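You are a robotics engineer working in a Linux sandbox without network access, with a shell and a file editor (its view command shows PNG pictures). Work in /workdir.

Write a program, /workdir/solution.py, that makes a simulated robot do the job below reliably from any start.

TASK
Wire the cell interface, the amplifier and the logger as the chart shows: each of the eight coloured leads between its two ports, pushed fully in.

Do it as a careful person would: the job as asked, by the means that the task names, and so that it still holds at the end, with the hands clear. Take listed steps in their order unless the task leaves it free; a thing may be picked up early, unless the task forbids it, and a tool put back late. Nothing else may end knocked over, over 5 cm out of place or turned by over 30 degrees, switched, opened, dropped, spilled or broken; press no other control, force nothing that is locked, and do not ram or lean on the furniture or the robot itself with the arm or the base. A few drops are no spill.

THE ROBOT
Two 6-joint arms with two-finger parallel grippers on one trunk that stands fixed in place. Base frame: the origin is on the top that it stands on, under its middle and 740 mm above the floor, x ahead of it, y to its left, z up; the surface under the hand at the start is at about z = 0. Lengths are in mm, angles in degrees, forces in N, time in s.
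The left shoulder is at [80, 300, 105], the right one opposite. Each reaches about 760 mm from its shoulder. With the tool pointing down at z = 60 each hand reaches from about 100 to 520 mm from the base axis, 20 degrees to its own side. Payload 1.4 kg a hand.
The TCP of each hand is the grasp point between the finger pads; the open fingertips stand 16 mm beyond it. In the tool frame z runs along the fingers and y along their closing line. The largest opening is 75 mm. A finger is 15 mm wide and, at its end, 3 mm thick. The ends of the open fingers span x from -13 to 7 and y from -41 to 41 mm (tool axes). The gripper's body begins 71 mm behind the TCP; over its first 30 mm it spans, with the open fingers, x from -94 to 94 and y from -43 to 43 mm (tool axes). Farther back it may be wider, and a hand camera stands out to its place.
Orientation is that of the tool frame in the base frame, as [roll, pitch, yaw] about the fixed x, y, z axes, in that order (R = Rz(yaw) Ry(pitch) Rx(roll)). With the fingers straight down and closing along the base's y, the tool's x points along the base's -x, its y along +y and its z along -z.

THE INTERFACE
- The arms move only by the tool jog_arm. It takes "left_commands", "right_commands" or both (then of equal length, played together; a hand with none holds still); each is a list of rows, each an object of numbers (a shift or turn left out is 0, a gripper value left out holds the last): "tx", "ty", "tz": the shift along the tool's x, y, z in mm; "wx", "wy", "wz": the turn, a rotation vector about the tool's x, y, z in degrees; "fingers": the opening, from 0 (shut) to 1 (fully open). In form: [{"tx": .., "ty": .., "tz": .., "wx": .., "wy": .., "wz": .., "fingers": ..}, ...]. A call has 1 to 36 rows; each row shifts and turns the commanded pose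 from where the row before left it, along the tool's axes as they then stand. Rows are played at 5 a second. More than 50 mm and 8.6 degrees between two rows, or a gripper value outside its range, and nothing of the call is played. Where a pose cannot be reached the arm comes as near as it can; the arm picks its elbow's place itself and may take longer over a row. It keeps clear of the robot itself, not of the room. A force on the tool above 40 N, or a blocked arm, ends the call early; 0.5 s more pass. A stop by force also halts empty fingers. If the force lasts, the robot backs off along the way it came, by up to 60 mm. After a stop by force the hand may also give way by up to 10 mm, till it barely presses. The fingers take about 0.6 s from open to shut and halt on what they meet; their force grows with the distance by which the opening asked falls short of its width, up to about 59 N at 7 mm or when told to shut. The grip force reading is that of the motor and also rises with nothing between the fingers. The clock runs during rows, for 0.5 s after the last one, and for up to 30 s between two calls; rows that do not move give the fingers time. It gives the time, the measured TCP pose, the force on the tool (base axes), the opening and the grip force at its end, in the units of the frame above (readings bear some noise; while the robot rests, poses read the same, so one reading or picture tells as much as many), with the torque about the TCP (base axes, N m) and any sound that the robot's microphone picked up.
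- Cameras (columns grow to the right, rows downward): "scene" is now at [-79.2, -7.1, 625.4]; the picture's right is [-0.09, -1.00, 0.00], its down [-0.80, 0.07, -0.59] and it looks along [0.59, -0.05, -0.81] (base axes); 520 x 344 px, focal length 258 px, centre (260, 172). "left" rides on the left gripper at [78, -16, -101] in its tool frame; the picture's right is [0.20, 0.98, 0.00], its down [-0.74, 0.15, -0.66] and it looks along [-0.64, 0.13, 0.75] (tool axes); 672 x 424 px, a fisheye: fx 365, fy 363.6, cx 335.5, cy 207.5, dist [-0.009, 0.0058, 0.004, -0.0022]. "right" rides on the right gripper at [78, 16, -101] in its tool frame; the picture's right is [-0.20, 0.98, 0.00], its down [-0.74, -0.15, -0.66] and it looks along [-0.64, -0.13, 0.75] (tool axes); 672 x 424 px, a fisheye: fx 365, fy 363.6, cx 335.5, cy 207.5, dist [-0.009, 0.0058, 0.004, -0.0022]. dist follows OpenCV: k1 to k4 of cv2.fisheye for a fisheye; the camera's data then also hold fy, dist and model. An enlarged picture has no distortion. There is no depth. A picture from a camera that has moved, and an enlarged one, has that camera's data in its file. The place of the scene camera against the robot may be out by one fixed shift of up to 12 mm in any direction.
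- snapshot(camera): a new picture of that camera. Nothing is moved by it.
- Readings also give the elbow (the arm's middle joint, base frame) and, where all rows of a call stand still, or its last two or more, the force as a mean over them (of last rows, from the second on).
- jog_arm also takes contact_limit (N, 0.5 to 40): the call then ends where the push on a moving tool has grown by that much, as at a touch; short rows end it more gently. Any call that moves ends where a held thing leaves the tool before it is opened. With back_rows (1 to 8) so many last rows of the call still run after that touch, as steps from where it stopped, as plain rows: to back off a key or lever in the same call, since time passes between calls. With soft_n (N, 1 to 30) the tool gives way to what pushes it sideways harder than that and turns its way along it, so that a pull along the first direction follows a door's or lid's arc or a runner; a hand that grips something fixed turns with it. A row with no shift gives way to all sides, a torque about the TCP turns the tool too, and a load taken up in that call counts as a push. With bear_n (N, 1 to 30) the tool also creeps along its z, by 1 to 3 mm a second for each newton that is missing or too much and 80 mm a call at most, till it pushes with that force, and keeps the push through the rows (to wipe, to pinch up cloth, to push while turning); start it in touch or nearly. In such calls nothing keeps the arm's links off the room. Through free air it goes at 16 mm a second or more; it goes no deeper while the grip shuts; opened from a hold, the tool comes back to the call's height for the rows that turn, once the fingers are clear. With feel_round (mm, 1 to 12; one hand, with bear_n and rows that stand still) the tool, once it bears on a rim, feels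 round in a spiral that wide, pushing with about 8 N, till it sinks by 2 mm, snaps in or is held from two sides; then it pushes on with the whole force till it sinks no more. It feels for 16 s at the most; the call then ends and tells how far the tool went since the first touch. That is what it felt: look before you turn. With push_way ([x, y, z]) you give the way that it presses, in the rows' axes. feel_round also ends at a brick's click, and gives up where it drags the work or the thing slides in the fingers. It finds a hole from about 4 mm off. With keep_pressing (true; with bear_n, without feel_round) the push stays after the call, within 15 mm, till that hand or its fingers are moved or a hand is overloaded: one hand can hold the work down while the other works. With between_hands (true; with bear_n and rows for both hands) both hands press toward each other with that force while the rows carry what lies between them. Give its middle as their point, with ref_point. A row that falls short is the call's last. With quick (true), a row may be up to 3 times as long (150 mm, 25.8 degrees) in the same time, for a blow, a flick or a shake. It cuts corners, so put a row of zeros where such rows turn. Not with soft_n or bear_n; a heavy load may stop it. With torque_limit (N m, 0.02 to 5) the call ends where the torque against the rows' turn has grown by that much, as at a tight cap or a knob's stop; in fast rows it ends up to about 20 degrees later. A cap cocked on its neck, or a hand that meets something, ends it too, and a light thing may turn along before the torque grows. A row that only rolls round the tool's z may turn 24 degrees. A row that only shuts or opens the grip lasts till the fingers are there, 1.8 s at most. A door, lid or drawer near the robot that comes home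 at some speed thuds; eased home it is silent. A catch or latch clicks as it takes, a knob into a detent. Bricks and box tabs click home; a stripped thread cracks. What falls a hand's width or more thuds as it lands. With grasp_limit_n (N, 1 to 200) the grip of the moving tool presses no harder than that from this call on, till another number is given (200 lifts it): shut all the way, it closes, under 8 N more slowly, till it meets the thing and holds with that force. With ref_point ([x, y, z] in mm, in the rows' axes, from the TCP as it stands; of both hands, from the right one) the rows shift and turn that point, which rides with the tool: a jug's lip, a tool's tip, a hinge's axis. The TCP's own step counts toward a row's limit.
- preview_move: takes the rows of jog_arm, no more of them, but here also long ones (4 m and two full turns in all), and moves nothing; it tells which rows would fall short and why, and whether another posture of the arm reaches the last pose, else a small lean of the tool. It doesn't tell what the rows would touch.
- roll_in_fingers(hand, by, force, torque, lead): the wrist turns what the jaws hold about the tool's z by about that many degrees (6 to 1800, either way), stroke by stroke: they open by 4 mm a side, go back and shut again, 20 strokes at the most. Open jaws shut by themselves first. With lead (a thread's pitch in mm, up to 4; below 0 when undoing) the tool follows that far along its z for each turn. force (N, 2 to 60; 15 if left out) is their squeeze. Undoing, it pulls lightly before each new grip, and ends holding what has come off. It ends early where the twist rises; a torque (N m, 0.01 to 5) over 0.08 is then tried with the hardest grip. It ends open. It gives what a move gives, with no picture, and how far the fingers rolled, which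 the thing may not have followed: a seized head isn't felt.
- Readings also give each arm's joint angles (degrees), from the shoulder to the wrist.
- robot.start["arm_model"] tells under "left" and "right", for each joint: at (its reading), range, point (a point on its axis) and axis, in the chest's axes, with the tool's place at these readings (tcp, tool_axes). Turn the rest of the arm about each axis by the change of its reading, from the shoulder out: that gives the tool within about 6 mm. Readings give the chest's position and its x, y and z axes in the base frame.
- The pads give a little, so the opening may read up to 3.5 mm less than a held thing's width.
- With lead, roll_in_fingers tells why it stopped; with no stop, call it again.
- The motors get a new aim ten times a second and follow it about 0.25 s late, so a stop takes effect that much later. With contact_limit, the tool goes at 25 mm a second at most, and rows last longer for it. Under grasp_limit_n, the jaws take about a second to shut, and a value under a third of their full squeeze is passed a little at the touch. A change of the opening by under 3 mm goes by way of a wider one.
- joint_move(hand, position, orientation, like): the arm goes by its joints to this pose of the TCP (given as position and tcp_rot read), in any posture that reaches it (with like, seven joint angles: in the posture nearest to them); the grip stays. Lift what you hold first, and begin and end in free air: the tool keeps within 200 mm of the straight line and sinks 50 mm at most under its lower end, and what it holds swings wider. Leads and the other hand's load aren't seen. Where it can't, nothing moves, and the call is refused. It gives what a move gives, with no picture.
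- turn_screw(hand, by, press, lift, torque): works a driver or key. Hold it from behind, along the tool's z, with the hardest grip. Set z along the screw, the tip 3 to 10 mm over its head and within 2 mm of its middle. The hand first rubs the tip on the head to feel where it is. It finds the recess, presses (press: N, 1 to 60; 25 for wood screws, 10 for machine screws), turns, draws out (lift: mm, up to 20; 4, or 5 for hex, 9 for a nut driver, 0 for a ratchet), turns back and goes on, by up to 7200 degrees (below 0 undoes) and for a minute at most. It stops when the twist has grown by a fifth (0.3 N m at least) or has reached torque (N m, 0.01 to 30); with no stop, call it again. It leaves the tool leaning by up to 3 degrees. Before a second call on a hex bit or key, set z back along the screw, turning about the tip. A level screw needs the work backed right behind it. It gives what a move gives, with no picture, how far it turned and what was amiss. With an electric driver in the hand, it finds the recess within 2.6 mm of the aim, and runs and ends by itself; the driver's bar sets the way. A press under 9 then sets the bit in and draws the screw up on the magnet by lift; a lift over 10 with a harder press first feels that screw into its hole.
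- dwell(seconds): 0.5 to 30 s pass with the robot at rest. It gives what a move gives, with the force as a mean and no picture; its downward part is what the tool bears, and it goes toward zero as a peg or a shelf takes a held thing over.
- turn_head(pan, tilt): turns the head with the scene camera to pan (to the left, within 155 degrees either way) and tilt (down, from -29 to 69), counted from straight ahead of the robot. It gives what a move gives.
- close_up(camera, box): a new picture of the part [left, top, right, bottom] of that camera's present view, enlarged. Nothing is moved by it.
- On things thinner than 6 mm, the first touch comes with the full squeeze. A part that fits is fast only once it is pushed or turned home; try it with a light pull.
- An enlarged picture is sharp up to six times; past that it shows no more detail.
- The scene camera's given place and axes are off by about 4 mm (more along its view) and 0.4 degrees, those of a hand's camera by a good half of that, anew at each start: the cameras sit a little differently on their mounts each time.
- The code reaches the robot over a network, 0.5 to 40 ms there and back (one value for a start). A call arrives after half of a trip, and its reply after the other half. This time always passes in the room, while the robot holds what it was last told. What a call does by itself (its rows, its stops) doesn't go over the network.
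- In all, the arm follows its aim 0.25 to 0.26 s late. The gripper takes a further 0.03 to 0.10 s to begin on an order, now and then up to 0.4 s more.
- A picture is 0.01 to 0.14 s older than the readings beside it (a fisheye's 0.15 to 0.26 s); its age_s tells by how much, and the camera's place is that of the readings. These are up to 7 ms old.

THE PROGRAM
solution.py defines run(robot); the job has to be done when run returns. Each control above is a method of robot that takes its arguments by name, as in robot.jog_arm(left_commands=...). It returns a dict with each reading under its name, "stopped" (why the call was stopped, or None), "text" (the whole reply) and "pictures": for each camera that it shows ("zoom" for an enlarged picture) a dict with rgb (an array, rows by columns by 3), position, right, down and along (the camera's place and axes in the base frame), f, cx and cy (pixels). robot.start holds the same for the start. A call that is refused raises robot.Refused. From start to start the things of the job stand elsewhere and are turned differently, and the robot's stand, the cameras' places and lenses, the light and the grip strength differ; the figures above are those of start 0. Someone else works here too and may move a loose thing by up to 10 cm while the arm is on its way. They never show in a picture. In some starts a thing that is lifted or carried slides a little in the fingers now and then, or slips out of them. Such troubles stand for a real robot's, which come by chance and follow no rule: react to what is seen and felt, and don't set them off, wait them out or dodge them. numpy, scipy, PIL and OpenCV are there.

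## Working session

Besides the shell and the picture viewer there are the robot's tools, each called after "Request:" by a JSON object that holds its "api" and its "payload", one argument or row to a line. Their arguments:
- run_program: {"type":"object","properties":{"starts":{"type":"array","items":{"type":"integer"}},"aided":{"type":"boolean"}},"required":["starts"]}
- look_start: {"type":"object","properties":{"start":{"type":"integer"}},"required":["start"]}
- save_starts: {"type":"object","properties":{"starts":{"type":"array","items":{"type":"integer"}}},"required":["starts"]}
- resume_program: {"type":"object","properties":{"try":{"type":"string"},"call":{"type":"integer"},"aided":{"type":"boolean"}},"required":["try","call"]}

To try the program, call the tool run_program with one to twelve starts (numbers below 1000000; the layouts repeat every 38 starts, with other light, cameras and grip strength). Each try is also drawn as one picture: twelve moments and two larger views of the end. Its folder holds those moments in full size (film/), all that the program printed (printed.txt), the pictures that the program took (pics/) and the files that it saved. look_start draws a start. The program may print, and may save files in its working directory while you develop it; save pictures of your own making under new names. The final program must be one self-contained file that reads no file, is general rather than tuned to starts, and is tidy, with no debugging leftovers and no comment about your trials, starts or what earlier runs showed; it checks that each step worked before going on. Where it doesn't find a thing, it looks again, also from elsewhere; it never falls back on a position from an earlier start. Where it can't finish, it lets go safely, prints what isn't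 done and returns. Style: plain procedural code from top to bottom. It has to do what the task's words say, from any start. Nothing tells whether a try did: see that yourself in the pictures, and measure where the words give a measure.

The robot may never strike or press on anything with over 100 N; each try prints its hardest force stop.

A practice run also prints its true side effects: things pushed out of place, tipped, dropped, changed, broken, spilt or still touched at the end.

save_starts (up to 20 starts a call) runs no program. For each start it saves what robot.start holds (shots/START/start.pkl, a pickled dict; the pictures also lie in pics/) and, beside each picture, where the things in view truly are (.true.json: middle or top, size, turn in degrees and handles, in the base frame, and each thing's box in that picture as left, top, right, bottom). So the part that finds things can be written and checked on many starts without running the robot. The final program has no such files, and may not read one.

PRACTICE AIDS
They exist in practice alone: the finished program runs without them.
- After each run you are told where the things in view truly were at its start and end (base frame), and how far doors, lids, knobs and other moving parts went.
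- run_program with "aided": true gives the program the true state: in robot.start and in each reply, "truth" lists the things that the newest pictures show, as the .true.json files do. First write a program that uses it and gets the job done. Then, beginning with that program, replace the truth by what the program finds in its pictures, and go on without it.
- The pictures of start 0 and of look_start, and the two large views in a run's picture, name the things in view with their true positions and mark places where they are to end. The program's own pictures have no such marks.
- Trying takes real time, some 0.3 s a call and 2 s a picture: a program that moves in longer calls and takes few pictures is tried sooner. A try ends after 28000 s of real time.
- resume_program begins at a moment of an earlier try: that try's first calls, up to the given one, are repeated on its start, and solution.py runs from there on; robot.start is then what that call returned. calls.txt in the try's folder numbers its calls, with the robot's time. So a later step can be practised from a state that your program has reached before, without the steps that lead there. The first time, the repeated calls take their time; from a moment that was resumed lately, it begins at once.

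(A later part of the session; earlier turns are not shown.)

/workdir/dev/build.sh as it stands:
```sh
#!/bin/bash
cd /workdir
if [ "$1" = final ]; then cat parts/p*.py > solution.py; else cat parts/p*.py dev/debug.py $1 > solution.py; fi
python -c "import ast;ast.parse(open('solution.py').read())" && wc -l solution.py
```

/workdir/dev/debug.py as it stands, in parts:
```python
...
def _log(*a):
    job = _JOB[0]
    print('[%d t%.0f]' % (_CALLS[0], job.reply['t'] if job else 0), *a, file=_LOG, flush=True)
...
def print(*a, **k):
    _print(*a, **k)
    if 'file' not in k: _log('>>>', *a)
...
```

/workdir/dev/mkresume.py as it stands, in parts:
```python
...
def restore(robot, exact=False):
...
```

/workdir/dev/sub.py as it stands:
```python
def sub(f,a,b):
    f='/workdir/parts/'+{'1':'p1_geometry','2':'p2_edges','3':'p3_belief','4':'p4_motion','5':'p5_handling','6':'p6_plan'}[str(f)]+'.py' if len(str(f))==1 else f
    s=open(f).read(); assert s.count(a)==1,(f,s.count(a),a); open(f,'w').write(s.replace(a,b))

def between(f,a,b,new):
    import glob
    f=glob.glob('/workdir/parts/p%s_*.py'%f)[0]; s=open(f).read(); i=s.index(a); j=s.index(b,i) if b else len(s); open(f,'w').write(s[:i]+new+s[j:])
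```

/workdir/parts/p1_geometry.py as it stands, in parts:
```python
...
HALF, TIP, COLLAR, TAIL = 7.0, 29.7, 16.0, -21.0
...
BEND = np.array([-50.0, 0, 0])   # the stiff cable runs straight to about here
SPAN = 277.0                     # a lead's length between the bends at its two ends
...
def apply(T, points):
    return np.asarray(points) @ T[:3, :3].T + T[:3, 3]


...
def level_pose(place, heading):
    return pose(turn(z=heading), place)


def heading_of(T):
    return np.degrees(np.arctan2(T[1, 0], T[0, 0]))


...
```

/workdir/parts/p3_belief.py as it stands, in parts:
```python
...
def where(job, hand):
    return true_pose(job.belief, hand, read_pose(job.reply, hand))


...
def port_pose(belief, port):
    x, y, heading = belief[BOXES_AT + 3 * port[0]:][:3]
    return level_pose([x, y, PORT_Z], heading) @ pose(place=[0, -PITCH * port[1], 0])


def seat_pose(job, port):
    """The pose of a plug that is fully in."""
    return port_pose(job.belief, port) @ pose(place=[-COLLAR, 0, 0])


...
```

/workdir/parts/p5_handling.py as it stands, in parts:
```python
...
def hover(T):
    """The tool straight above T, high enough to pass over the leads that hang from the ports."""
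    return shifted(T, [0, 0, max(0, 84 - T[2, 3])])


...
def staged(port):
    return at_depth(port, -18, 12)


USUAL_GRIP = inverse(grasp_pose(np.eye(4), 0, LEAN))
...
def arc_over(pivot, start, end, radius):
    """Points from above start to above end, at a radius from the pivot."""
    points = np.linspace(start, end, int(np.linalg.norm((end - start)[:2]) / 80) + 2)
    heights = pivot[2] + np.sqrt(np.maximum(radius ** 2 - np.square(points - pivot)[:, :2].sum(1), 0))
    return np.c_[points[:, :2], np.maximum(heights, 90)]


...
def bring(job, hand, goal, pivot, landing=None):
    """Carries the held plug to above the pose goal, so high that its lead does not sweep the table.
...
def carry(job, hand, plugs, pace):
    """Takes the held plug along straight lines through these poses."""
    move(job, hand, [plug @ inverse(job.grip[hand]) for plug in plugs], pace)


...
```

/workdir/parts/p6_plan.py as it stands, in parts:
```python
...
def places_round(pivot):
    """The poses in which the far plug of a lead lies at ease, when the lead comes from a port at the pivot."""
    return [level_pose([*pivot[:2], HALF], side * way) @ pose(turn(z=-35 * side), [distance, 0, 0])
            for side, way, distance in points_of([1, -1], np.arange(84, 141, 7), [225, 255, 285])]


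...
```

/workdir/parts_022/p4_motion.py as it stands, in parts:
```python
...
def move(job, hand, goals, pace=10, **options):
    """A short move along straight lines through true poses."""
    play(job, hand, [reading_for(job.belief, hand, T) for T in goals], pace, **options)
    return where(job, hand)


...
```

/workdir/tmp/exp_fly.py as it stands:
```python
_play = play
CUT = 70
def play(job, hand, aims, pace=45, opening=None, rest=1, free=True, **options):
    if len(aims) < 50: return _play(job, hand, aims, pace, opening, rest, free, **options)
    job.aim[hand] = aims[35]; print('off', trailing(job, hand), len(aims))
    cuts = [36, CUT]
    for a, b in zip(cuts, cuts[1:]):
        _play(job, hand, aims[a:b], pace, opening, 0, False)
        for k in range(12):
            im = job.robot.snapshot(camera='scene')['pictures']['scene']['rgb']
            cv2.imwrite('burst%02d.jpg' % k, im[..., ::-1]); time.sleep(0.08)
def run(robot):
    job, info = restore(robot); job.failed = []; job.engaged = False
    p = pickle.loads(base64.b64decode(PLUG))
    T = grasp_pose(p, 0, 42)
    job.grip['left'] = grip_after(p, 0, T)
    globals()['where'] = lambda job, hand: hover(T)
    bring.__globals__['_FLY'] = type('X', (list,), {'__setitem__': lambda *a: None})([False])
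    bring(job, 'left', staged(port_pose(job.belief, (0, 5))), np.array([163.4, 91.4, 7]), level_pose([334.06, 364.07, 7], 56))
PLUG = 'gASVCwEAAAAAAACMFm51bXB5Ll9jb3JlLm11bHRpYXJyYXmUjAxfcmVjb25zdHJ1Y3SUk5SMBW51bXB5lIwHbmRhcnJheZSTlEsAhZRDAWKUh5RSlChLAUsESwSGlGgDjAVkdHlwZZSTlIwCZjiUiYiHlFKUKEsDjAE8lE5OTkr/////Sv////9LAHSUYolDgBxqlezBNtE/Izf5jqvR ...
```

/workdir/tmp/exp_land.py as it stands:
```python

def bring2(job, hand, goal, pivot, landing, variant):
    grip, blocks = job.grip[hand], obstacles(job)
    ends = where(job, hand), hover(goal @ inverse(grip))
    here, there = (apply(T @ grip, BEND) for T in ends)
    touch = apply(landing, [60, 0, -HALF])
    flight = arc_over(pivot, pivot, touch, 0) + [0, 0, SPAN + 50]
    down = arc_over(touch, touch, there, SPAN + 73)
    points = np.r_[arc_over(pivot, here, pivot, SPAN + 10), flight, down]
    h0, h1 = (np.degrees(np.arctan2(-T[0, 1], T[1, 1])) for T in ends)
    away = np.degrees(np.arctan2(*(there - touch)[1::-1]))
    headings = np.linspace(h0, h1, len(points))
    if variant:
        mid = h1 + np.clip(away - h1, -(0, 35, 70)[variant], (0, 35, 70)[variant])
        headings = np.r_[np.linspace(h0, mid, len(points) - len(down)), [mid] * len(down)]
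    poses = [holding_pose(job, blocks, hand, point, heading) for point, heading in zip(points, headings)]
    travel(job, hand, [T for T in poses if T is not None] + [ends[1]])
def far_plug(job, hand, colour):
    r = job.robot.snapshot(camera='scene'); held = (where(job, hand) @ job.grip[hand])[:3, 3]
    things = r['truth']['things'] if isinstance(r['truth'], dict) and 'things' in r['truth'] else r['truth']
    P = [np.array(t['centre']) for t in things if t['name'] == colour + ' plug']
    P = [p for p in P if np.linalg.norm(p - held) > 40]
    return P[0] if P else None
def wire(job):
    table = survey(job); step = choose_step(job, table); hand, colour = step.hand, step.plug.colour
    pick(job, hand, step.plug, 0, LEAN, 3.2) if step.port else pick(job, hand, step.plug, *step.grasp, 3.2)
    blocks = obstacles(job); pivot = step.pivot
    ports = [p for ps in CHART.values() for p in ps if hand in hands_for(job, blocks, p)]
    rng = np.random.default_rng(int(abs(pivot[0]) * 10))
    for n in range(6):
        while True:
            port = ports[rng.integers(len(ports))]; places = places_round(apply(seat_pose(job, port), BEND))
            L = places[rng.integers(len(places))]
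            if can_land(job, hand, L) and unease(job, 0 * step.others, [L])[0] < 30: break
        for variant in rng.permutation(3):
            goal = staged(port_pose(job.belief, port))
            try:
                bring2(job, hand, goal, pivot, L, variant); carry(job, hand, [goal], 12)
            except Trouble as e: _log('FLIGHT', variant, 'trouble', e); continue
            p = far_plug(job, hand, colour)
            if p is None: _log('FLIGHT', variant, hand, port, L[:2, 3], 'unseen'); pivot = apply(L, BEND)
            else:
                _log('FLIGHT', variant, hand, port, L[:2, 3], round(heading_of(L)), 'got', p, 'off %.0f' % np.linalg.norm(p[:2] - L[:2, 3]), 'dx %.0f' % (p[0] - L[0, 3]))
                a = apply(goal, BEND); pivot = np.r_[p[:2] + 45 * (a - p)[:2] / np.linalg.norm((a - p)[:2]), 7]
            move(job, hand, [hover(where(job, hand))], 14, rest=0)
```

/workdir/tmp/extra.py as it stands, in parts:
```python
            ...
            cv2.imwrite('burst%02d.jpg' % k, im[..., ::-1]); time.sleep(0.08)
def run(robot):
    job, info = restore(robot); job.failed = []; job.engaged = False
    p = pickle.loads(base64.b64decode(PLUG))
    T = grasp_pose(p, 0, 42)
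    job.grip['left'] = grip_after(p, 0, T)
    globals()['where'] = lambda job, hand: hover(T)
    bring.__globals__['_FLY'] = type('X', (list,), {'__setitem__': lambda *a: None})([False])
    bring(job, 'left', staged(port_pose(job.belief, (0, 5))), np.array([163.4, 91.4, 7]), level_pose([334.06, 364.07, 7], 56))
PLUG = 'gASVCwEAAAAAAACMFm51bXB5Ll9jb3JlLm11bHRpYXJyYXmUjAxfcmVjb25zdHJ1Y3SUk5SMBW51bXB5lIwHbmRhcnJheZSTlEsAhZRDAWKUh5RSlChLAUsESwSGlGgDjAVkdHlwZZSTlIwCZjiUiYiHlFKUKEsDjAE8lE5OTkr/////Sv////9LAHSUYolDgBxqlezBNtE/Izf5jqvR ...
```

Request:
{"api": "run_program", "payload": {
  "starts": [19,8,0,3,5,6,13,36],
  "aided": true
}}

```text
start 19: the program ran to its end; ended at 365 s after 146 calls; force stops 0; side effects: sc red a is still touched; picture: runs/029_start19/film.png
truly, at the start (base frame, mm): yellow lead middle [147.0, 151.0, 3.0]; yellow plug middle [196.0, 327.0, 7.0], turned -90.0 degrees; yellow plug middle [96.0, -24.0, 7.0], turned -127.0 degrees; purple lead middle [207.0, 211.0, 3.0]; purple plug middle [255.0, 387.0, 7.0], turned -91.0 degrees; purple plug middle [157.0, 35.0, 7.0], turned -127.0 degrees; white lead middle [306.0, 243.0, 3.0]; white plug middle [309.0, 425.0, 7.0], turned -70.0 degrees; white plug middle [302.0, 61.0, 7.0], turned -107.0 degrees; red lead middle [363.0, 91.0, 3.0]; red plug middle [341.0, 272.0, 7.0], turned -66.0 degrees; red plug middle [383.0, -91.0, 7.0], turned -103.0 degrees; green lead middle [148.0, -245.0, 3.0]; green plug middle [155.0, -62.0, 7.0], turned -71.0 degrees; black lead middle [194.0, -211.0, 3.0]; black plug middle [204.0, -29.0, 7.0], turned -72.0 degrees
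truly, at the end (base frame, mm): yellow lead middle [145.0, 152.0, 3.0]; yellow plug middle [196.0, 329.0, 7.0], turned -85.0 degrees; yellow plug middle [96.0, -24.0, 7.0], turned -130.0 degrees; purple lead middle [202.0, 212.0, 3.0]; purple plug middle [257.0, 385.0, 7.0], turned -96.0 degrees; purple plug middle [156.0, 35.0, 7.0], turned -126.0 degrees; white lead middle [307.0, 243.0, 3.0]; white plug middle [309.0, 425.0, 7.0], turned -68.0 degrees; white plug middle [302.0, 60.0, 7.0], turned -105.0 degrees; red lead middle [277.0, 177.0, 24.0]; red plug middle [363.0, 76.0, 67.0], turned 146.0 degrees; red plug middle [298.0, 348.0, 7.0], turned 129.0 degrees; green lead middle [148.0, -245.0, 3.0]; green plug middle [155.0, -62.0, 7.0], turned -71.0 degrees; black lead middle [194.0, -211.0, 3.0]; black plug middle [204.0, -29.0, 7.0], turned -72.0 degrees
not done, or not seen to be fully in: red, orange, yellow, green, blue, purple, white, black

start 8: the program ran to its end; ended at 365 s after 141 calls; force stops 0; side effects: sc blue b is still touched; picture: runs/029_start8/film.png
truly, at the start (base frame, mm): yellow lead middle [157.0, 17.0, 3.0]; yellow plug middle [125.0, 197.0, 7.0], turned -66.0 degrees; yellow plug middle [187.0, -163.0, 7.0], turned -102.0 degrees; purple lead middle [265.0, 115.0, 3.0]; purple plug middle [261.0, 297.0, 7.0], turned -75.0 degrees; purple plug middle [268.0, -68.0, 7.0], turned -110.0 degrees; white lead middle [358.0, 108.0, 3.0]; white plug middle [410.0, 282.0, 7.0], turned -76.0 degrees; white plug middle [305.0, -66.0, 7.0], turned -124.0 degrees; red lead middle [372.0, 75.0, 4.0]; red plug middle [370.0, 255.0, 7.0], turned -88.0 degrees; red plug middle [374.0, -106.0, 7.0], turned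 -128.0 degrees; green lead middle [176.0, -364.0, 4.0]; green plug middle [134.0, -186.0, 7.0], turned 63.0 degrees; green plug middle [225.0, -542.0, 7.0], turned -69.0 degrees; black lead middle [221.0, -376.0, 3.0]
truly, at the end (base frame, mm): yellow lead middle [157.0, 17.0, 3.0]; yellow plug middle [125.0, 197.0, 7.0], turned -66.0 degrees; yellow plug middle [187.0, -163.0, 7.0], turned -104.0 degrees; purple lead middle [265.0, 115.0, 3.0]; purple plug middle [261.0, 297.0, 7.0], turned -69.0 degrees; purple plug middle [268.0, -68.0, 7.0], turned -103.0 degrees; white lead middle [358.0, 108.0, 3.0]; white plug middle [410.0, 282.0, 7.0], turned -82.0 degrees; white plug middle [305.0, -66.0, 7.0], turned -113.0 degrees; red lead middle [372.0, 75.0, 4.0]; red plug middle [370.0, 256.0, 7.0], turned -86.0 degrees; red plug middle [374.0, -106.0, 7.0], turned -130.0 degrees; green lead middle [176.0, -364.0, 4.0]; green plug middle [134.0, -186.0, 7.0], turned -24.0 degrees; green plug middle [225.0, -542.0, 7.0], turned -69.0 degrees; black lead middle [220.0, -376.0, 3.0]
not done, or not seen to be fully in: red, orange, yellow, green, blue, purple, white, black

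start 0: the program ran to its end; ended at 352 s after 142 calls; force stops 0; side effects: sc red b is still touched; picture: runs/029_start0/film.png
truly, at the start (base frame, mm): yellow lead middle [206.0, 156.0, 3.0]; yellow plug middle [223.0, 339.0, 7.0], turned -78.0 degrees; yellow plug middle [185.0, -25.0, 7.0], turned -112.0 degrees; purple lead middle [151.0, 73.0, 3.0]; purple plug middle [172.0, 256.0, 7.0], turned 147.0 degrees; purple plug middle [141.0, -110.0, 7.0], turned -177.0 degrees; white lead middle [290.0, 229.0, 3.0]; white plug middle [293.0, 412.0, 7.0], turned -70.0 degrees; white plug middle [286.0, 47.0, 7.0], turned -106.0 degrees; red lead middle [341.0, 196.0, 3.0]; red plug middle [351.0, 378.0, 7.0], turned -76.0 degrees; red plug middle [329.0, 14.0, 7.0], turned -113.0 degrees; green lead middle [174.0, -290.0, 3.0]; green plug middle [184.0, -107.0, 7.0], turned -72.0 degrees; green plug middle [163.0, -471.0, 7.0], turned -109.0 degrees; black lead middle [306.0, -171.0, 6.0]
truly, at the end (base frame, mm): yellow lead middle [200.0, 156.0, 3.0]; yellow plug middle [223.0, 337.0, 7.0], turned -90.0 degrees; yellow plug middle [186.0, -25.0, 7.0], turned -118.0 degrees; purple lead middle [151.0, 73.0, 3.0]; purple plug middle [172.0, 256.0, 7.0], turned 145.0 degrees; purple plug middle [141.0, -110.0, 7.0], turned -179.0 degrees; white lead middle [290.0, 229.0, 3.0]; white plug middle [293.0, 412.0, 7.0], turned -61.0 degrees; white plug middle [286.0, 47.0, 7.0], turned -116.0 degrees; red lead middle [269.0, 42.0, 33.0]; red plug middle [317.0, -117.0, 10.0], turned 34.0 degrees; red plug middle [352.0, 136.0, 73.0], turned 32.0 degrees; green lead middle [174.0, -290.0, 3.0]; green plug middle [184.0, -107.0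, 7.0], turned -72.0 degrees; green plug middle [163.0, -471.0, 7.0], turned -109.0 degrees; black lead middle [307.0, -171.0, 6.0]
not done, or not seen to be fully in: red, orange, yellow, green, blue, purple, white, black

start 3: the program ran to its end; ended at 363 s after 141 calls; force stops 0; side effects: sc orange b is still touched; picture: runs/029_start3/film.png
truly, at the start (base frame, mm): yellow lead middle [190.0, 288.0, 3.0]; yellow plug middle [178.0, 471.0, 7.0], turned -72.0 degrees; yellow plug middle [200.0, 106.0, 7.0], turned -108.0 degrees; purple lead middle [261.0, 320.0, 3.0]; purple plug middle [268.0, 503.0, 7.0], turned -78.0 degrees; purple plug middle [252.0, 138.0, 7.0], turned -114.0 degrees; white lead middle [305.0, 310.0, 3.0]; white plug middle [304.0, 493.0, 7.0], turned -69.0 degrees; white plug middle [304.0, 128.0, 7.0], turned -106.0 degrees; red lead middle [373.0, 288.0, 3.0]; red plug middle [403.0, 470.0, 7.0], turned -25.0 degrees; red plug middle [383.0, 105.0, 7.0], turned -124.0 degrees; green lead middle [123.0, -84.0, 3.0]; green plug middle [64.0, 89.0, 7.0], turned -50.0 degrees; green plug middle [181.0, -257.0, 7.0], turned -87.0 degrees; black lead middle [214.0, -172.0, 3.0]
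truly, at the end (base frame, mm): yellow lead middle [188.0, 291.0, 3.0]; yellow plug middle [178.0, 471.0, 7.0], turned -78.0 degrees; yellow plug middle [199.0, 111.0, 7.0], turned -106.0 degrees; purple lead middle [261.0, 320.0, 3.0]; purple plug middle [268.0, 503.0, 7.0], turned -78.0 degrees; purple plug middle [252.0, 138.0, 7.0], turned -161.0 degrees; white lead middle [305.0, 310.0, 3.0]; white plug middle [304.0, 493.0, 7.0], turned -69.0 degrees; white plug middle [304.0, 128.0, 7.0], turned -106.0 degrees; red lead middle [373.0, 288.0, 3.0]; red plug middle [403.0, 470.0, 7.0], turned -25.0 degrees; red plug middle [383.0, 105.0, 7.0], turned -124.0 degrees; green lead middle [123.0, -84.0, 3.0]; green plug middle [64.0, 89.0, 7.0], turned -50.0 degrees; green plug middle [181.0, -257.0, 7.0], turned -87.0 degrees; black lead middle [214.0, -171.0, 3.0]
not done, or not seen to be fully in: red, orange, yellow, green, blue, purple, white, black

start 5: the program ran to its end; ended at 372 s after 144 calls; force stops 0; side effects: sc orange b is still touched; picture: runs/029_start5/film.png
truly, at the start (base frame, mm): yellow lead middle [201.0, 197.0, 3.0]; yellow plug middle [229.0, 378.0, 7.0], turned -85.0 degrees; yellow plug middle [171.0, 17.0, 7.0], turned -120.0 degrees; purple lead middle [264.0, 343.0, 3.0]; purple plug middle [271.0, 526.0, 7.0], turned -78.0 degrees; purple plug middle [255.0, 161.0, 7.0], turned -114.0 degrees; white lead middle [382.0, 245.0, 5.0]; white plug middle [401.0, 428.0, 7.0], turned -85.0 degrees; white plug middle [386.0, 63.0, 7.0], turned 57.0 degrees; red lead middle [356.0, 324.0, 3.0]; red plug middle [354.0, 506.0, 7.0], turned -72.0 degrees; red plug middle [355.0, 141.0, 7.0], turned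 106.0 degrees; green lead middle [234.0, -296.0, 3.0]; green plug middle [226.0, -110.0, 7.0], turned -9.0 degrees; green plug middle [305.0, -466.0, 7.0], turned -141.0 degrees; black lead middle [213.0, -117.0, 3.0]
truly, at the end (base frame, mm): yellow lead middle [201.0, 197.0, 3.0]; yellow plug middle [229.0, 378.0, 7.0], turned -85.0 degrees; yellow plug middle [171.0, 17.0, 7.0], turned -120.0 degrees; purple lead middle [264.0, 343.0, 3.0]; purple plug middle [271.0, 526.0, 7.0], turned -78.0 degrees; purple plug middle [255.0, 161.0, 7.0], turned -89.0 degrees; white lead middle [382.0, 245.0, 5.0]; white plug middle [401.0, 428.0, 7.0], turned -85.0 degrees; white plug middle [386.0, 63.0, 7.0], turned 57.0 degrees; red lead middle [356.0, 324.0, 3.0]; red plug middle [354.0, 506.0, 7.0], turned -72.0 degrees; red plug middle [355.0, 141.0, 7.0], turned 101.0 degrees; green lead middle [234.0, -296.0, 3.0]; green plug middle [226.0, -110.0, 7.0], turned -7.0 degrees; green plug middle [305.0, -466.0, 7.0], turned -141.0 degrees; black lead middle [206.0, -116.0, 3.0]
not done, or not seen to be fully in: red, orange, yellow, green, blue, purple, white, black

start 6: the program ran to its end; ended at 365 s after 145 calls; force stops 0; side effects: sc blue b is still touched; picture: runs/029_start6/film.png
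truly, at the start (base frame, mm): yellow lead middle [98.0, 73.0, 3.0]; yellow plug middle [140.0, 251.0, 7.0], turned -90.0 degrees; yellow plug middle [53.0, -104.0, 7.0], turned -125.0 degrees; purple lead middle [216.0, 160.0, 3.0]; purple plug middle [244.0, 340.0, 7.0], turned -85.0 degrees; purple plug middle [187.0, -20.0, 7.0], turned -120.0 degrees; white lead middle [280.0, 128.0, 3.0]; white plug middle [278.0, 310.0, 7.0], turned -68.0 degrees; white plug middle [281.0, -55.0, 7.0], turned -105.0 degrees; red lead middle [370.0, 121.0, 3.0]; red plug middle [375.0, 304.0, 7.0], turned -68.0 degrees; red plug middle [376.0, -61.0, 7.0], turned -112.0 degrees; green lead middle [244.0, -405.0, 4.0]; green plug middle [222.0, -227.0, 7.0], turned -73.0 degrees; green plug middle [249.0, -586.0, 7.0], turned -158.0 degrees; black lead middle [262.0, -315.0, 3.0]
truly, at the end (base frame, mm): yellow lead middle [98.0, 73.0, 3.0]; yellow plug middle [140.0, 251.0, 7.0], turned -90.0 degrees; yellow plug middle [53.0, -104.0, 7.0], turned -125.0 degrees; purple lead middle [216.0, 160.0, 3.0]; purple plug middle [244.0, 340.0, 7.0], turned -85.0 degrees; purple plug middle [187.0, -20.0, 7.0], turned -120.0 degrees; white lead middle [283.0, 129.0, 3.0]; white plug middle [278.0, 310.0, 7.0], turned -71.0 degrees; white plug middle [305.0, -51.0, 7.0], turned -95.0 degrees; red lead middle [370.0, 121.0, 3.0]; red plug middle [375.0, 304.0, 7.0], turned -68.0 degrees; red plug middle [376.0, -61.0, 7.0], turned -112.0 degrees; green lead middle [242.0, -405.0, 4.0]; green plug middle [222.0, -225.0, 7.0], turned -34.0 degrees; green plug middle [248.0, -587.0, 7.0], turned -154.0 degrees; black lead middle [260.0, -315.0, 3.0]
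not done, or not seen to be fully in: red, orange, yellow, green, blue, purple, white, black

start 13: the program ran to its end; ended at 368 s after 147 calls; force stops 0; side effects: sc blue a is still touched; picture: runs/029_start13/film.png
truly, at the start (base frame, mm): yellow lead middle [132.0, 267.0, 3.0]; yellow plug middle [130.0, 449.0, 7.0], turned -74.0 degrees; yellow plug middle [131.0, 84.0, 7.0], turned 170.0 degrees; purple lead middle [190.0, 296.0, 3.0]; purple plug middle [259.0, 466.0, 7.0], turned -106.0 degrees; purple plug middle [143.0, 117.0, 7.0], turned -55.0 degrees; white lead middle [389.0, 312.0, 3.0]; white plug middle [394.0, 494.0, 7.0], turned -71.0 degrees; white plug middle [383.0, 129.0, 7.0], turned -107.0 degrees; red lead middle [217.0, 262.0, 4.0]; red plug middle [291.0, 95.0, 7.0], turned -174.0 degrees; green lead middle [244.0, -254.0, 3.0]; green plug middle [199.0, -77.0, 7.0], turned -55.0 degrees; green plug middle [287.0, -431.0, 7.0], turned -91.0 degrees; black lead middle [184.0, -91.0, 3.0]; black plug middle [217.0, 89.0, 7.0], turned -80.0 degrees
truly, at the end (base frame, mm): yellow lead middle [132.0, 267.0, 3.0]; yellow plug middle [130.0, 449.0, 7.0], turned -74.0 degrees; yellow plug middle [131.0, 84.0, 7.0], turned 164.0 degrees; purple lead middle [190.0, 296.0, 3.0]; purple plug middle [259.0, 466.0, 7.0], turned -106.0 degrees; purple plug middle [143.0, 117.0, 7.0], turned -52.0 degrees; white lead middle [389.0, 312.0, 3.0]; white plug middle [394.0, 494.0, 7.0], turned -71.0 degrees; white plug middle [383.0, 129.0, 7.0], turned -107.0 degrees; red lead middle [217.0, 262.0, 4.0]; red plug middle [164.0, 437.0, 7.0], turned -41.0 degrees; red plug middle [291.0, 95.0, 7.0], turned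 -174.0 degrees; green lead middle [235.0, -257.0, 3.0]; green plug middle [198.0, -78.0, 7.0], turned 86.0 degrees; black lead middle [166.0, -91.0, 3.0]; black plug middle [212.0, 85.0, 7.0], turned -59.0 degrees
not done, or not seen to be fully in: red, orange, yellow, green, blue, purple, white, black

start 36: the program ran to its end; ended at 386 s after 147 calls; force stops 0; side effects: sc red a is still touched; picture: runs/029_start36/film.png
truly, at the start (base frame, mm): yellow lead middle [140.0, 357.0, 4.0]; yellow plug middle [111.0, 537.0, 7.0], turned -132.0 degrees; yellow plug middle [168.0, 177.0, 7.0], turned -30.0 degrees; purple lead middle [139.0, 333.0, 3.0]; purple plug middle [160.0, 514.0, 7.0], turned -85.0 degrees; purple plug middle [116.0, 152.0, 7.0], turned -115.0 degrees; white lead middle [284.0, 429.0, 3.0]; white plug middle [264.0, 611.0, 7.0], turned -63.0 degrees; white plug middle [303.0, 248.0, 7.0], turned -99.0 degrees; red lead middle [352.0, 417.0, 3.0]; red plug middle [347.0, 599.0, 7.0], turned -72.0 degrees; red plug middle [355.0, 234.0, 7.0], turned -108.0 degrees; green lead middle [227.0, 20.0, 4.0]; green plug middle [228.0, 203.0, 7.0], turned -11.0 degrees; green plug middle [223.0, -161.0, 7.0], turned -135.0 degrees; black lead middle [250.0, -89.0, 3.0]
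truly, at the end (base frame, mm): yellow lead middle [140.0, 357.0, 4.0]; yellow plug middle [111.0, 537.0, 7.0], turned -132.0 degrees; yellow plug middle [168.0, 177.0, 7.0], turned -30.0 degrees; purple lead middle [139.0, 333.0, 3.0]; purple plug middle [116.0, 152.0, 7.0], turned -121.0 degrees; white lead middle [282.0, 429.0, 3.0]; white plug middle [259.0, 611.0, 7.0], turned -63.0 degrees; white plug middle [303.0, 248.0, 7.0], turned -98.0 degrees; red lead middle [241.0, 35.0, 32.0]; red plug middle [368.0, 120.0, 66.0], turned 91.0 degrees; red plug middle [190.0, -125.0, 7.0], turned 174.0 degrees; green lead middle [219.0, 19.0, 4.0]; green plug middle [227.0, 202.0, 7.0], turned -21.0 degrees; green plug middle [222.0, -161.0, 7.0], turned -99.0 degrees; black lead middle [250.0, -89.0, 3.0]; black plug middle [268.0, 93.0, 7.0], turned -74.0 degrees
not done, or not seen to be fully in: red, orange, yellow, green, blue, purple, white, black
```

```bash
cd /workdir; grep -h FLIGHT runs/029_start*/log.txt | python -c "
import sys,re,numpy as np
R={0:[],1:[],2:[]}; un={0:0,1:0,2:0}
for l in sys.stdin:
    v=int(re.search(r'FLIGHT (\d)',l)[1]); m=re.search(r'off (\d+) dx (-?\d+)',l)
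    if m: R[v].append((int(m[1]),int(m[2])))
    else:
        un[v]+=1
        if 'trouble' in l: print(l.strip())
for v in R:
    a=np.array(R[v]); print(v,len(a),'unseen',un[v],'off',np.sort(a[:,0]),'dx mean %.0f'%a[:,1].mean(),np.sort(a[:,1])[:6])
"
```

```text
0 18 unseen 30 off [ 3  4  9 11 11 12 18 18 19 19 23 26 27 28 32 35 36 41] dx mean 8 [-12 -12 -11   0   0   0]
1 18 unseen 30 off [ 2  5  6  9 10 14 16 19 20 21 27 29 33 34 36 41 65 71] dx mean 8 [-25 -17 -12 -11  -1   2]
2 18 unseen 30 off [11 11 14 15 19 20 22 27 29 33 33 38 40 42 44 45 48 69] dx mean 15 [-32 -15 -11  -4  -1   8]
```

```bash
cd /workdir && python - <<'EOF'
s=open('tmp/exp_land.py').read()
s=s[:s.index('def wire')].replace("def bring2(job, hand, goal, pivot, landing, variant):","def bring2(job, hand, goal, pivot, landing, variant, R=73):").replace("SPAN + 73)","SPAN + R)")
s+='''
def run(robot):
    job, info = restore(robot); job.failed = []; job.engaged = False; hand = 'left'
    job.grip[hand] = USUAL_GRIP; pivot = np.array([163.4, 91.4, 7]); rng = np.random.default_rng(0); port = (0, 5)
    places = [T for T in places_round(apply(seat_pose(job, port), BEND)) if T[1, 3] > 200 and T[0, 3] > 230]
    for n in range(9):
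        L = places[rng.integers(len(places))] if n > 1 else level_pose([334.06, 364.07, 7], 56)
        for variant, R in ((0, 73), (1, 73), (0, 85), (1, 85)):
            goal = staged(port_pose(job.belief, port))
            try:
                bring2(job, hand, goal, pivot, L, variant, R); carry(job, hand, [goal], 12)
            except Trouble as e: _log('FLIGHT', variant, 'trouble', e); continue
            p = far_plug(job, hand, 'purple')
            if p is None: _log('FLIGHT', variant, R, L[:2, 3], 'unseen'); pivot = apply(L, BEND)
            else:
                _log('FLIGHT', variant, R, L[:2, 3], round(heading_of(L)), 'got', p, 'off %.0f' % np.linalg.norm(p[:2] - L[:2, 3]))
                a = apply(goal, BEND); pivot = np.r_[p[:2] + 45 * (a - p)[:2] / np.linalg.norm((a - p)[:2]), 7]
            move(job, hand, [hover(where(job, hand))], 14, rest=0)
'''
open('tmp/exp_land2.py','w').write(s)
EOF
python dev/mkresume.py runs/022_start19 399 tmp/exp_land2.py
```

```text
1754 solution.py
```

Request:
{"api": "resume_program", "payload": {
  "try": "022_start19",
  "call": 399,
  "aided": true
}}

```text
start 19: the program ran to its end; ended at 1084 s after 181 calls; force stops 0; side effects: sc purple a is still touched; picture: runs/030_start19/film.png
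truly, at the start (base frame, mm): yellow lead middle [147.0, 151.0, 3.0]; yellow plug middle [196.0, 327.0, 7.0], turned -90.0 degrees; yellow plug middle [96.0, -24.0, 7.0], turned -127.0 degrees; purple lead middle [207.0, 211.0, 3.0]; purple plug middle [255.0, 387.0, 7.0], turned -91.0 degrees; purple plug middle [157.0, 35.0, 7.0], turned -127.0 degrees; white lead middle [306.0, 243.0, 3.0]; white plug middle [309.0, 425.0, 7.0], turned -70.0 degrees; white plug middle [302.0, 61.0, 7.0], turned -107.0 degrees; red lead middle [363.0, 91.0, 3.0]; red plug middle [341.0, 272.0, 7.0], turned -66.0 degrees; red plug middle [383.0, -91.0, 7.0], turned -103.0 degrees; green lead middle [148.0, -245.0, 3.0]; green plug middle [155.0, -62.0, 7.0], turned -71.0 degrees; black lead middle [194.0, -211.0, 3.0]; black plug middle [204.0, -29.0, 7.0], turned -72.0 degrees
truly, at the end (base frame, mm): yellow lead middle [147.0, 151.0, 3.0]; yellow plug middle [196.0, 327.0, 7.0], turned -83.0 degrees; yellow plug middle [96.0, -24.0, 7.0], turned -126.0 degrees; purple lead middle [295.0, 162.0, 32.0]; purple plug middle [367.0, 73.0, 67.0], turned 167.0 degrees; purple plug middle [371.0, 308.0, 8.0], turned 137.0 degrees; white lead middle [308.0, -208.0, 33.0]; white plug middle [398.0, -179.0, 42.0], turned 18.0 degrees; white plug middle [399.0, -273.0, 42.0], turned -173.0 degrees; red lead middle [324.0, 108.0, 22.0]; red plug middle [398.0, 235.0, 42.0], turned 31.0 degrees; red plug middle [399.0, -19.0, 42.0], turned -118.0 degrees; green lead middle [148.0, -245.0, 3.0]; green plug middle [155.0, -62.0, 7.0], turned -71.0 degrees; black lead middle [194.0, -212.0, 3.0]; black plug middle [204.0, -29.0, 7.0], turned -69.0 degrees
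```

```bash
cd /workdir; grep -h FLIGHT runs/030_start19/log.txt | cut -d' ' -f4- | paste - - | expand -t 70
```

```text
0 73 [334.1 364.1] 56 got [342. 327.   8.] off 38                     1 73 [334.1 364.1] 56 got [351. 346.   7.] off 25
0 85 [334.1 364.1] 56 got [338. 320.   8.] off 44                     1 85 [334.1 364.1] 56 got [343. 331.   7.] off 34
0 73 [334.1 364.1] 56 got [333. 333.   8.] off 31                     1 73 [334.1 364.1] 56 got [355. 342.   7.] off 30
0 85 [334.1 364.1] 56 got [338. 318.   8.] off 46                     1 85 [334.1 364.1] 56 got [341. 341.   8.] off 24
0 73 [254.8 287.7] 77 got [282. 304.   7.] off 32                     1 73 [254.8 287.7] 77 got [279. 326.   7.] off 45
0 85 [254.8 287.7] 77 got [267. 304.   8.] off 20                     1 85 [254.8 287.7] 77 got [283. 312.   7.] off 37
0 73 [280.8 296.4] 70 got [279. 305.   7.] off 9                      1 73 [280.8 296.4] 70 got [285. 318.   8.] off 22
0 85 [280.8 296.4] 70 got [294. 337.   8.] off 43                     1 85 [280.8 296.4] 70 got [289. 319.   8.] off 24
0 73 [303.5 331.6] 63 got [300. 324.   8.] off 8                      1 73 [303.5 331.6] 63 got [315. 332.   8.] off 11
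0 85 [303.5 331.6] 63 got [308. 306.   8.] off 26                     1 85 [303.5 331.6] 63 got [315. 319.   8.] off 17
0 73 [334.6 334.1] 56 got [334. 302.   8.] off 32                     1 73 [334.6 334.1] 56 got [346. 333.   8.] off 11
0 85 [334.6 334.1] 56 got [337. 297.   8.] off 37                     1 85 [334.6 334.1] 56 got [344. 313.   8.] off 23
0 73 [334.6 334.1] 56 got [337. 318.   8.] off 16                     1 73 [334.6 334.1] 56 got [341. 323.   8.] off 13
0 85 [334.6 334.1] 56 got [331. 286.   8.] off 48                     1 85 [334.6 334.1] 56 got [335. 315.   8.] off 19
0 73 [362.6 302.9] 49 got [364. 287.   8.] off 16                     1 73 [362.6 302.9] 49 got [362. 300.   8.] off 3
0 85 [362.6 302.9] 49 got [358. 272.   8.] off 31                     1 85 [362.6 302.9] 49 got [372. 288.   8.] off 18
0 73 [365.7 332.7] 49 got [366. 304.   8.] off 29                     1 73 [365.7 332.7] 49 got [374. 312.   8.] off 22
0 85 [365.7 332.7] 49 got [365. 297.   8.] off 36                     1 85 [365.7 332.7] 49 got [371. 308.   8.] off 25
```

```bash
cd /workdir && python - <<'EOF'
s=open('tmp/exp_land.py').read(); s=s[:s.index('def far_plug')]
f=open('tmp/exp_fly.py').read()
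f=f.replace("CUT = 70","CUT = 99").replace("range(12)","range(1)").replace("    bring(job, 'left', staged(port_pose(job.belief, (0, 5))), np.array([163.4, 91.4, 7]), level_pose([334.06, 364.07, 7], 56))","    bring2(job, 'left', staged(port_pose(job.belief, (0, 5))), np.array([163.4, 91.4, 7]), level_pose([334.06, 364.07, 7], 56), 1)")
s=s.replace("headings = np.r_[np.linspace(h0, mid, len(points) - len(down)), [mid] * len(down)]","k = len(points) - len(down) - 2; headings = np.r_[headings[:k], (headings[k] + mid) / 2, [mid] * (len(down) + 1)]")
open('tmp/exp_fly2.py','w').write(s+f)
EOF
python dev/mkresume.py runs/022_start19 400 tmp/exp_fly2.py
```

```text
1750 solution.py
```

Request:
{"api": "resume_program", "payload": {
  "try": "022_start19",
  "call": 400
}}

```text
start 19: the program ran to its end; ended at 574 s after 3 calls; force stops 0; side effects: sc purple a is still touched; picture: runs/031_start19/film.png
truly, at the start (base frame, mm): yellow lead middle [147.0, 151.0, 3.0]; yellow plug middle [196.0, 327.0, 7.0], turned -90.0 degrees; yellow plug middle [96.0, -24.0, 7.0], turned -127.0 degrees; purple lead middle [207.0, 211.0, 3.0]; purple plug middle [255.0, 387.0, 7.0], turned -91.0 degrees; purple plug middle [157.0, 35.0, 7.0], turned -127.0 degrees; white lead middle [306.0, 243.0, 3.0]; white plug middle [309.0, 425.0, 7.0], turned -70.0 degrees; white plug middle [302.0, 61.0, 7.0], turned -107.0 degrees; red lead middle [363.0, 91.0, 3.0]; red plug middle [341.0, 272.0, 7.0], turned -66.0 degrees; red plug middle [383.0, -91.0, 7.0], turned -103.0 degrees; green lead middle [148.0, -245.0, 3.0]; green plug middle [155.0, -62.0, 7.0], turned -71.0 degrees; black lead middle [194.0, -211.0, 3.0]; black plug middle [204.0, -29.0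, 7.0], turned -72.0 degrees
truly, at the end (base frame, mm): yellow lead middle [146.0, 151.0, 3.0]; yellow plug middle [196.0, 327.0, 7.0], turned -85.0 degrees; yellow plug middle [96.0, -24.0, 7.0], turned -131.0 degrees; purple lead middle [301.0, 191.0, 26.0]; purple plug middle [385.0, 97.0, 69.0], turned -164.0 degrees; purple plug middle [333.0, 358.0, 7.0], turned 127.0 degrees; white lead middle [308.0, -208.0, 33.0]; white plug middle [398.0, -179.0, 42.0], turned 26.0 degrees; white plug middle [399.0, -273.0, 42.0], turned -173.0 degrees; red lead middle [324.0, 109.0, 22.0]; red plug middle [398.0, 235.0, 42.0], turned 22.0 degrees; red plug middle [399.0, -19.0, 42.0], turned -117.0 degrees; green lead middle [148.0, -245.0, 3.0]; green plug middle [155.0, -62.0, 7.0], turned -71.0 degrees; black lead middle [194.0, -212.0, 3.0]; black plug middle [204.0, -29.0, 7.0], turned -69.0 degrees
off 13.95626985196051 86
```

```bash
cd /workdir && cat > tmp/ed3.py <<'EOF'
import sys; sys.path.insert(0,'/workdir/dev')
from sub import *
between(5,"    here, there = (apply","    poses = [holding_pose",'''    here, there = (apply(T @ grip, BEND) for T in ends)
    first, last = (np.degrees(np.arctan2(-T[0, 1], T[1, 1])) for T in ends)
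    if landing is None:
        points = arc_over(pivot, here, there, SPAN - 30)
        headings = np.linspace(first, last, len(points))
    else:
        touch = apply(landing, [60, 0, -HALF])   # the plug tips over and is drawn back from where it touches down
        flight = np.r_[arc_over(pivot, here, pivot, SPAN + 10), arc_over(pivot, pivot, touch, 0) + [0, 0, SPAN + 50]]
        points = np.r_[flight, arc_over(touch, touch, there, SPAN + 73)]
        away = np.degrees(np.arctan2(*(there - touch)[1::-1]))   # a lead that is bent much would swing the plug round
        headings = np.interp(range(len(points)), [0, len(flight) - 1], [first, np.clip(away, last - 35, last + 35)])
''')
EOF
python tmp/ed3.py; for r in runs/02[02]_start*; do grep -h -- '-> s.* \(white\|black\)\|not seen well in the fingers' $r/log.txt | sed -e 's/.*-> //' -e 's/grasp.*port/port/' -e 's/grasp.*MOVE/MOVE/' -e 's/cpu.*//' -e 's/.*>>> .*/  XXX/' | tr -s ' ' | tr '\n' ';' | sed "s|^|${r:5} |"; echo; done
```

```text
020_start0 s3 black [362. 2.] 72 right port (1, 7) land 237 -470 -77 ;s4 black [ 258. -440.] -69 right port (2, 1) ;
020_start10 s8 white [240. 264.] 84 right port (1, 6) land 298 -527 -56 ;s9 white [ 294. -514.] -51 right port (2, 0) ;s10 black [ 226. -544.] -90 right port (1, 7) land 298 -558 -56 ;s15 black [ 74. -110.] 135 right port (2, 1) ;
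020_start12 s8 white [272. 470.] 90 left port (1, 6) land 155 107 98 ;s9 white [151. 92.] 111 right port (2, 0) ;s16 black [174. 64.] 81 right port (1, 7) land 232 -349 -77 ;s17 black [ 240. -339.] -66 right port (2, 1) ;
020_start15 s12 black [ 243. -536.] -78 right port (1, 7) land 199 -514 -91 ;s13 black [ 162. -511.] -96 right port (2, 1) ;s16 white [289. 294.] 87 left MOVE to [270. 250.] 90 land 270 -77 -90 ;s17 white [274. 260.] 69 right port (1, 6) land 312 -528 -63 ;s18 white [ 335. -530.] -54 right port (2, 0) ;
020_start19 s11 black [196. -76.] 108 right port (1, 7) land 339 -432 -56 ;s16 black [200. -30.] 87 right port (1, 7) land 338 -432 -56 ;
020_start3 s9 white [302. 490.] 84 left port (1, 6) land 161 61 105 ;s12 white [302. 490.] 84 left port (1, 6) land 159 61 105 ;s13 black [219. -2.] 90 right port (1, 7) land 247 -324 -77 ;s14 black [ 286. -360.] -60 right port (2, 1) ;s15 white [302. 488.] 84 left port (1, 6) land 159 60 105 ;s18 white [302. 488.] 84 left port (1, 6) land 193 165 84 ;s19 white [302. 488.] 84 left port (1, 6) land 193 165 84 ;s20 white [302. 488.] 84 left port (1, 6) land 193 165 84 ;s21 white [302. 488.] 84 left port (1, 6) land 193 165 84 ;
020_start36 s8 white [278. 606.] 87 left port (2, 0) land 191 88 98 ;s9 white [143. 138.] 117 right port (1, 6) ;s10 black [270. 84.] 84 right port (1, 7) land 263 -224 -77 ;s11 black [ 261. -222.] -54 left port (2, 1) ;
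020_start6 s7 black [ 273. -138.] 84 right port (2, 1) land 196 -149 91 ;s8 black [ 177. -142.] 87 right port (1, 7) ;
022_start0 s4 black [ 259. -336.] -96 right port (1, 7) land 237 -470 -77 ;s5 black [ 240. -460.] -93 right port (2, 1) ;s10 white [284. 413.] 84 left MOVE to [230. -77.] -90 land 230 250 90 ;s11 white [230. 267.] 87 right port (2, 0) land 257 -476 -77 ;s12 white [ 202. -529.] -102 right port (1, 6) ;
022_start11 s8 black [ 252. -138.] 87 right port (1, 7) land 347 -489 -49 ;s9 black [ 350. -506.] -42 right port (2, 1) ;s12 white [286. 302.] 81 left MOVE to [ 230. -127.] -90 land 230 200 90 ;s13 white [192. 217.] 102 right port (1, 6) land 229 -470 -77 ;s14 white [ 224. -469.] -63 right port (2, 0) ;
022_start13 s6 white [407. 493.] 81 left port (1, 6) land 221 174 84 ;s7 white [240. 188.] 111 right port (2, 0) ; XXX;s8 white [ 384. -338.] -39 right port (2, 0) ;s9 white [ 384. -338.] -42 right port (2, 0) ;s16 black [230. 86.] 81 right port (1, 7) land 253 -372 -77 ;s17 black [ 257. -358.] -78 right port (2, 1) ;
022_start19 s8 white [304. 424.] 81 left MOVE to [ 230. -127.] -90 land 230 200 90 ;s9 white [224. 226.] 99 right port (2, 0) land 210 -450 -91 ;s10 white [ 214. -506.] -72 right port (1, 6) ;s16 black [200. -30.] 87 right port (1, 7) land 257 -416 -77 ;s17 black [ 242. -441.] -72 right port (2, 1) ;
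022_start3 s8 white [303. 488.] 81 left port (1, 6) land 161 60 105 ;s9 white [111. 117.] 123 right port (2, 0) ; XXX;s10 white [ 296. -364.] -63 right port (2, 0) ;s11 white [ 272. -368.] -78 right port (2, 0) ;s14 black [234. -1.] 78 right port (1, 7) land 264 -363 -70 ;s15 black [ 258. -338.] -57 right port (2, 1) ;
022_start36 s8 white [278. 606.] 87 left port (2, 0) land 191 88 98 ;s9 white [182. 134.] 84 right port (1, 6) ;s10 black [270. 85.] 84 right port (1, 7) land 263 -224 -77 ;s11 black [ 259. -272.] -75 left port (2, 1) ;
022_start4 s6 white [391. 380.] 81 left MOVE to [230. -77.] -90 land 230 250 90 ;s11 black [ 212. -116.] 96 right port (1, 7) land 365 -510 -49 ;s12 black [ 348. -506.] -48 right port (2, 1) ;s13 white [238. 276.] 84 right port (2, 0) land 229 -514 -84 ;s14 white [ 238. -522.] -48 right port (1, 6) ;
022_start5 s6 white [400. 420.] 81 left MOVE to [185.4 315.9] 105 land 270 0 -75 ;s15 black [ 178. -294.] -99 left port (1, 7) land 189 92 91 ;s16 black [190. 134.] 99 right port (2, 1) ;s17 white [213. 6.] -54 left port (1, 6) land 187 83 98 ;s18 white [186. 100.] 90 right port (2, 0) ;
022_start6 s7 black [ 272. -138.] 84 right port (1, 7) land 342 -517 -56 ;s10 black [ 270. -490.] -81 right port (1, 7) land 214 -444 -91 ;s13 white [282. 306.] 84 left MOVE to [ 190. -227.] -90 land 190 100 90 ;s14 white [162. 117.] 105 right port (2, 0) land 213 -505 -91 ;s15 white [ 214. -555.] -72 right port (1, 6) ; XXX;s16 white [ 189. -490.] -90 right port (1, 6) ;s17 black [ 282. -272.] 48 right port (2, 1) ;
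022_start7 s6 white [312. 394.] 84 left MOVE to [185.4 -65.9] -105 land 270 250 75 ;s9 black [272. -23.] 90 right port (1, 7) land 369 -463 -49 ;s10 black [ 380. -451.] -39 right port (2, 1) ;s15 white [230. 272.] 96 right port (2, 0) land 205 -23 84 ;s16 white [194. -50.] 87 right port (1, 6) ;
022_start8 s8 white [400. 284.] 72 left MOVE to [190. 250.] 90 land 190 -77 -90 ;s11 black [ 182. -542.] -99 right port (1, 7) land 339 -531 -56 ;s12 black [ 363. -524.] -36 right port (2, 1) ;s15 white [170. 266.] 72 right port (1, 6) land 193 -480 -91 ;s16 white [ 152. -512.] -111 right port (2, 0) ;
022_start9 s8 black [264. -20.] 90 right port (1, 7) land 344 -465 -56 ;s9 black [ 346. -444.] -54 right port (2, 1) ;s10 white [318. 418.] 84 left MOVE to [230. -77.] -90 land 230 250 90 ;s11 white [206. 283.] 90 right port (1, 6) land 344 -433 -56 ;s12 white [ 342. -403.] -42 right port (2, 0) ;
```

```bash
cd /workdir && grep -B6 -A4 'something is under' runs/022_start13/log.txt | cut -c1-230; grep -B6 -A22 'something is under' runs/022_start19/log.txt | cut -c1-260; cat dev/w4.py; cat runs/022_start13/printed.txt | head
```

```text
[659 t920]    -> s18 yellow [144.  90.] -87 left grasp 0 42 cost 3288 port (0, 2) land 326 496 63 cpu 1.2
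[661 t929]   lying off [ 2.4  3.2  1.3 -0.6  0.1 -2.3] score 0.67
[664 t933]   settle <lambda> 0.7 -> 3.8
[666 t934] STOP stopped in row 3 (left hand): the force on the tool passed its limit at 50 N (the readings are from after the 
[667 t935] STOP stopped in row 3 (left hand): the force on the tool changed by as much as was asked (hand on the robot's body)
[667 t936]   shut 24.8 off [ -9.2   3.9 -13.5] z 8.3
[667 t936] >>> yellow lead: something is under the fingers
[679 t944] == step 19 seated 14 plugs yel(145,90,-87|2.27) yel(142,442,90|1.67)
[679 t944]    -> s19 yellow [142. 442.] 90 left grasp 24 42 cost 3501 port (0, 2) land 207 480 91 cpu 1.3
[681 t953]   lying off [-1.4  1.   2.5  0.7 -0.7  0.8] score 0.70
[687 t961]   shut 12.8 off [ 0.2  0.1 -0.8] z 9.5
[421 t588]   seated (0, 5) depth 13.63 score 0.61
[431 t594] == step 12 seated 9 plugs pur(44,164,162|2.07)
[431 t594]    -> s12 purple [ 44. 164.] 162 right grasp 0 42 cost 1 port (1, 4)  cpu 1.9
[433 t604]   lying off [ 1.4  1.8  3.2  0.  -0.7  0.1] score 0.71
[438 t608] TEXT ["right hand out of reach, approached as far as the arm can: row 3 (row 3: the arm would meet the robot's body; short by 4.0 mm and 0.0 degrees)"]
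[439 t610]   shut 24.8 off [-5.   0.3 -6.8] z 10.2
[439 t610] >>> purple lead: something is under the fingers
[450 t618] == step 13 seated 9 plugs pur(44,164,162|2.07)
[450 t618]    -> s13 purple [ 44. 164.] 162 right grasp -12 42 cost 352 port (1, 4)  cpu 2.1
[453 t629]   lying off [ 2.   2.2  2.3 -0.1 -0.4 -0.2] score 0.69
[456 t631]   shut 28.8 off [-15.8   0.4 -17.8] z 9.3
[456 t631] >>> purple lead: the right arm cannot get there: it found no way there; nothing moved
[467 t639] == step 14 seated 9 plugs pur(44,164,162|2.06)
[467 t639]    -> s14 purple [ 44. 164.] 162 left grasp 0 22 cost 569 MOVE to [264.7 353.8] 70  cpu 1.9
[469 t650]   lying off [ 1.2  2.9  2.8  0.3  0.6 -0.8] score 0.71
[475 t657]   shut 12.9 off [-0.2  0.2 -0.2] z 9.8
[476 t658]   bring pivot [338.5  78.5  41. ]
[492 t680] == step 15 seated 9 plugs pur(260,352,114|2.07)
[492 t680]    -> s15 purple [260. 352.] 114 left grasp -24 42 cost 445 port (1, 4)  cpu 1.5
[494 t689]   lying off [ 0.4  1.7  0.5  0.6 -0.3  1.1] score 0.74
[500 t697]   shut 12.9 off [-0.3 -0.   0.1] z 7.5
[501 t698]   bring pivot [338.5  78.5  41. ]
[505 t709]   port (1, 4) off [ 0.4  0.2  0.3 -0.1  0.1 -0. ] share 1.00
[505 t709]   tip [-15.5   1.2  13.2] rot [0.9 0.2 0. ] slip [3.4 0.7 0.5 0.2] sh 0.68 1.00
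[506 t710]   settle <lambda> 1.4 -> 1.7
[508 t711]   tip [-4.7  0.2  1.7] rot [-0.1 -0.2 -0. ] slip [-0.2 -0.   0.1 -0.4] sh 0.73 1.00
[509 t712]   settle <lambda> 1.5 -> 1.8
[511 t713]   tip [-4.6  0.4  1.5] rot [ 0.  -0.3  0.1] slip [ 0.1 -0.  -0.  -0. ] sh 0.72 1.00
[512 t716]   PRESS 8 3  read [8.5 0.9 0.7] [-0.  -0.1  0.3] F [-3.9  0.9  0.4]
import sys,re,glob; sys.path.insert(0,'/workdir/dev')
from dry import *
out=[]
for f in glob.glob('runs/0[12][0-9]_*/log.txt'):
    L=open(f).read().split('== step')
    for b in L:
        m=re.search(r'-> s(\d+) (\w+) \[ *([-\d.]+) +([-\d.]+)\] (-?\d+) (left|right) grasp (-?\d+) (\d+)',b)
        if not m or 'shut' not in b: continue
        P=level_pose([float(m[3]),float(m[4]),7],float(m[5])); hand=m[6]
        T=grasp_pose(P,float(m[7]),float(m[8])); q=joints_for(hand,T); pts,_=links(hand,q); balls=hand_balls(hand,25,None); C=apply(T,balls[:,:3]); ds=[]
        for a,c in ((np.array([60,300*SIDE[hand],0.]),np.array([60,300*SIDE[hand],105.])),(pts[0],pts[1]),(np.zeros(3),np.array([0,0,600.]))):
            t=np.clip((C-a)@(c-a)/((c-a)@(c-a)),0,1); ds.append((np.linalg.norm(C-a-t[:,None]*(c-a),axis=1)-balls[:,3]).min())
        out.append((np.round(ds),'body' in b,f[5:-8],m[1],hand,m[3],m[4],m[5],m[7],m[8]))
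for k in range(3):
    for o in [o for o in sorted(out,key=lambda o:o[0][k]) if not (o[2]=='020_start36' and int(o[3])>17)][:7]: print(*o)
    print()
white lead: the plug is not seen well in the fingers
white lead: the plug is not where it was
yellow lead: something is under the fingers
all eight leads are fully in
```

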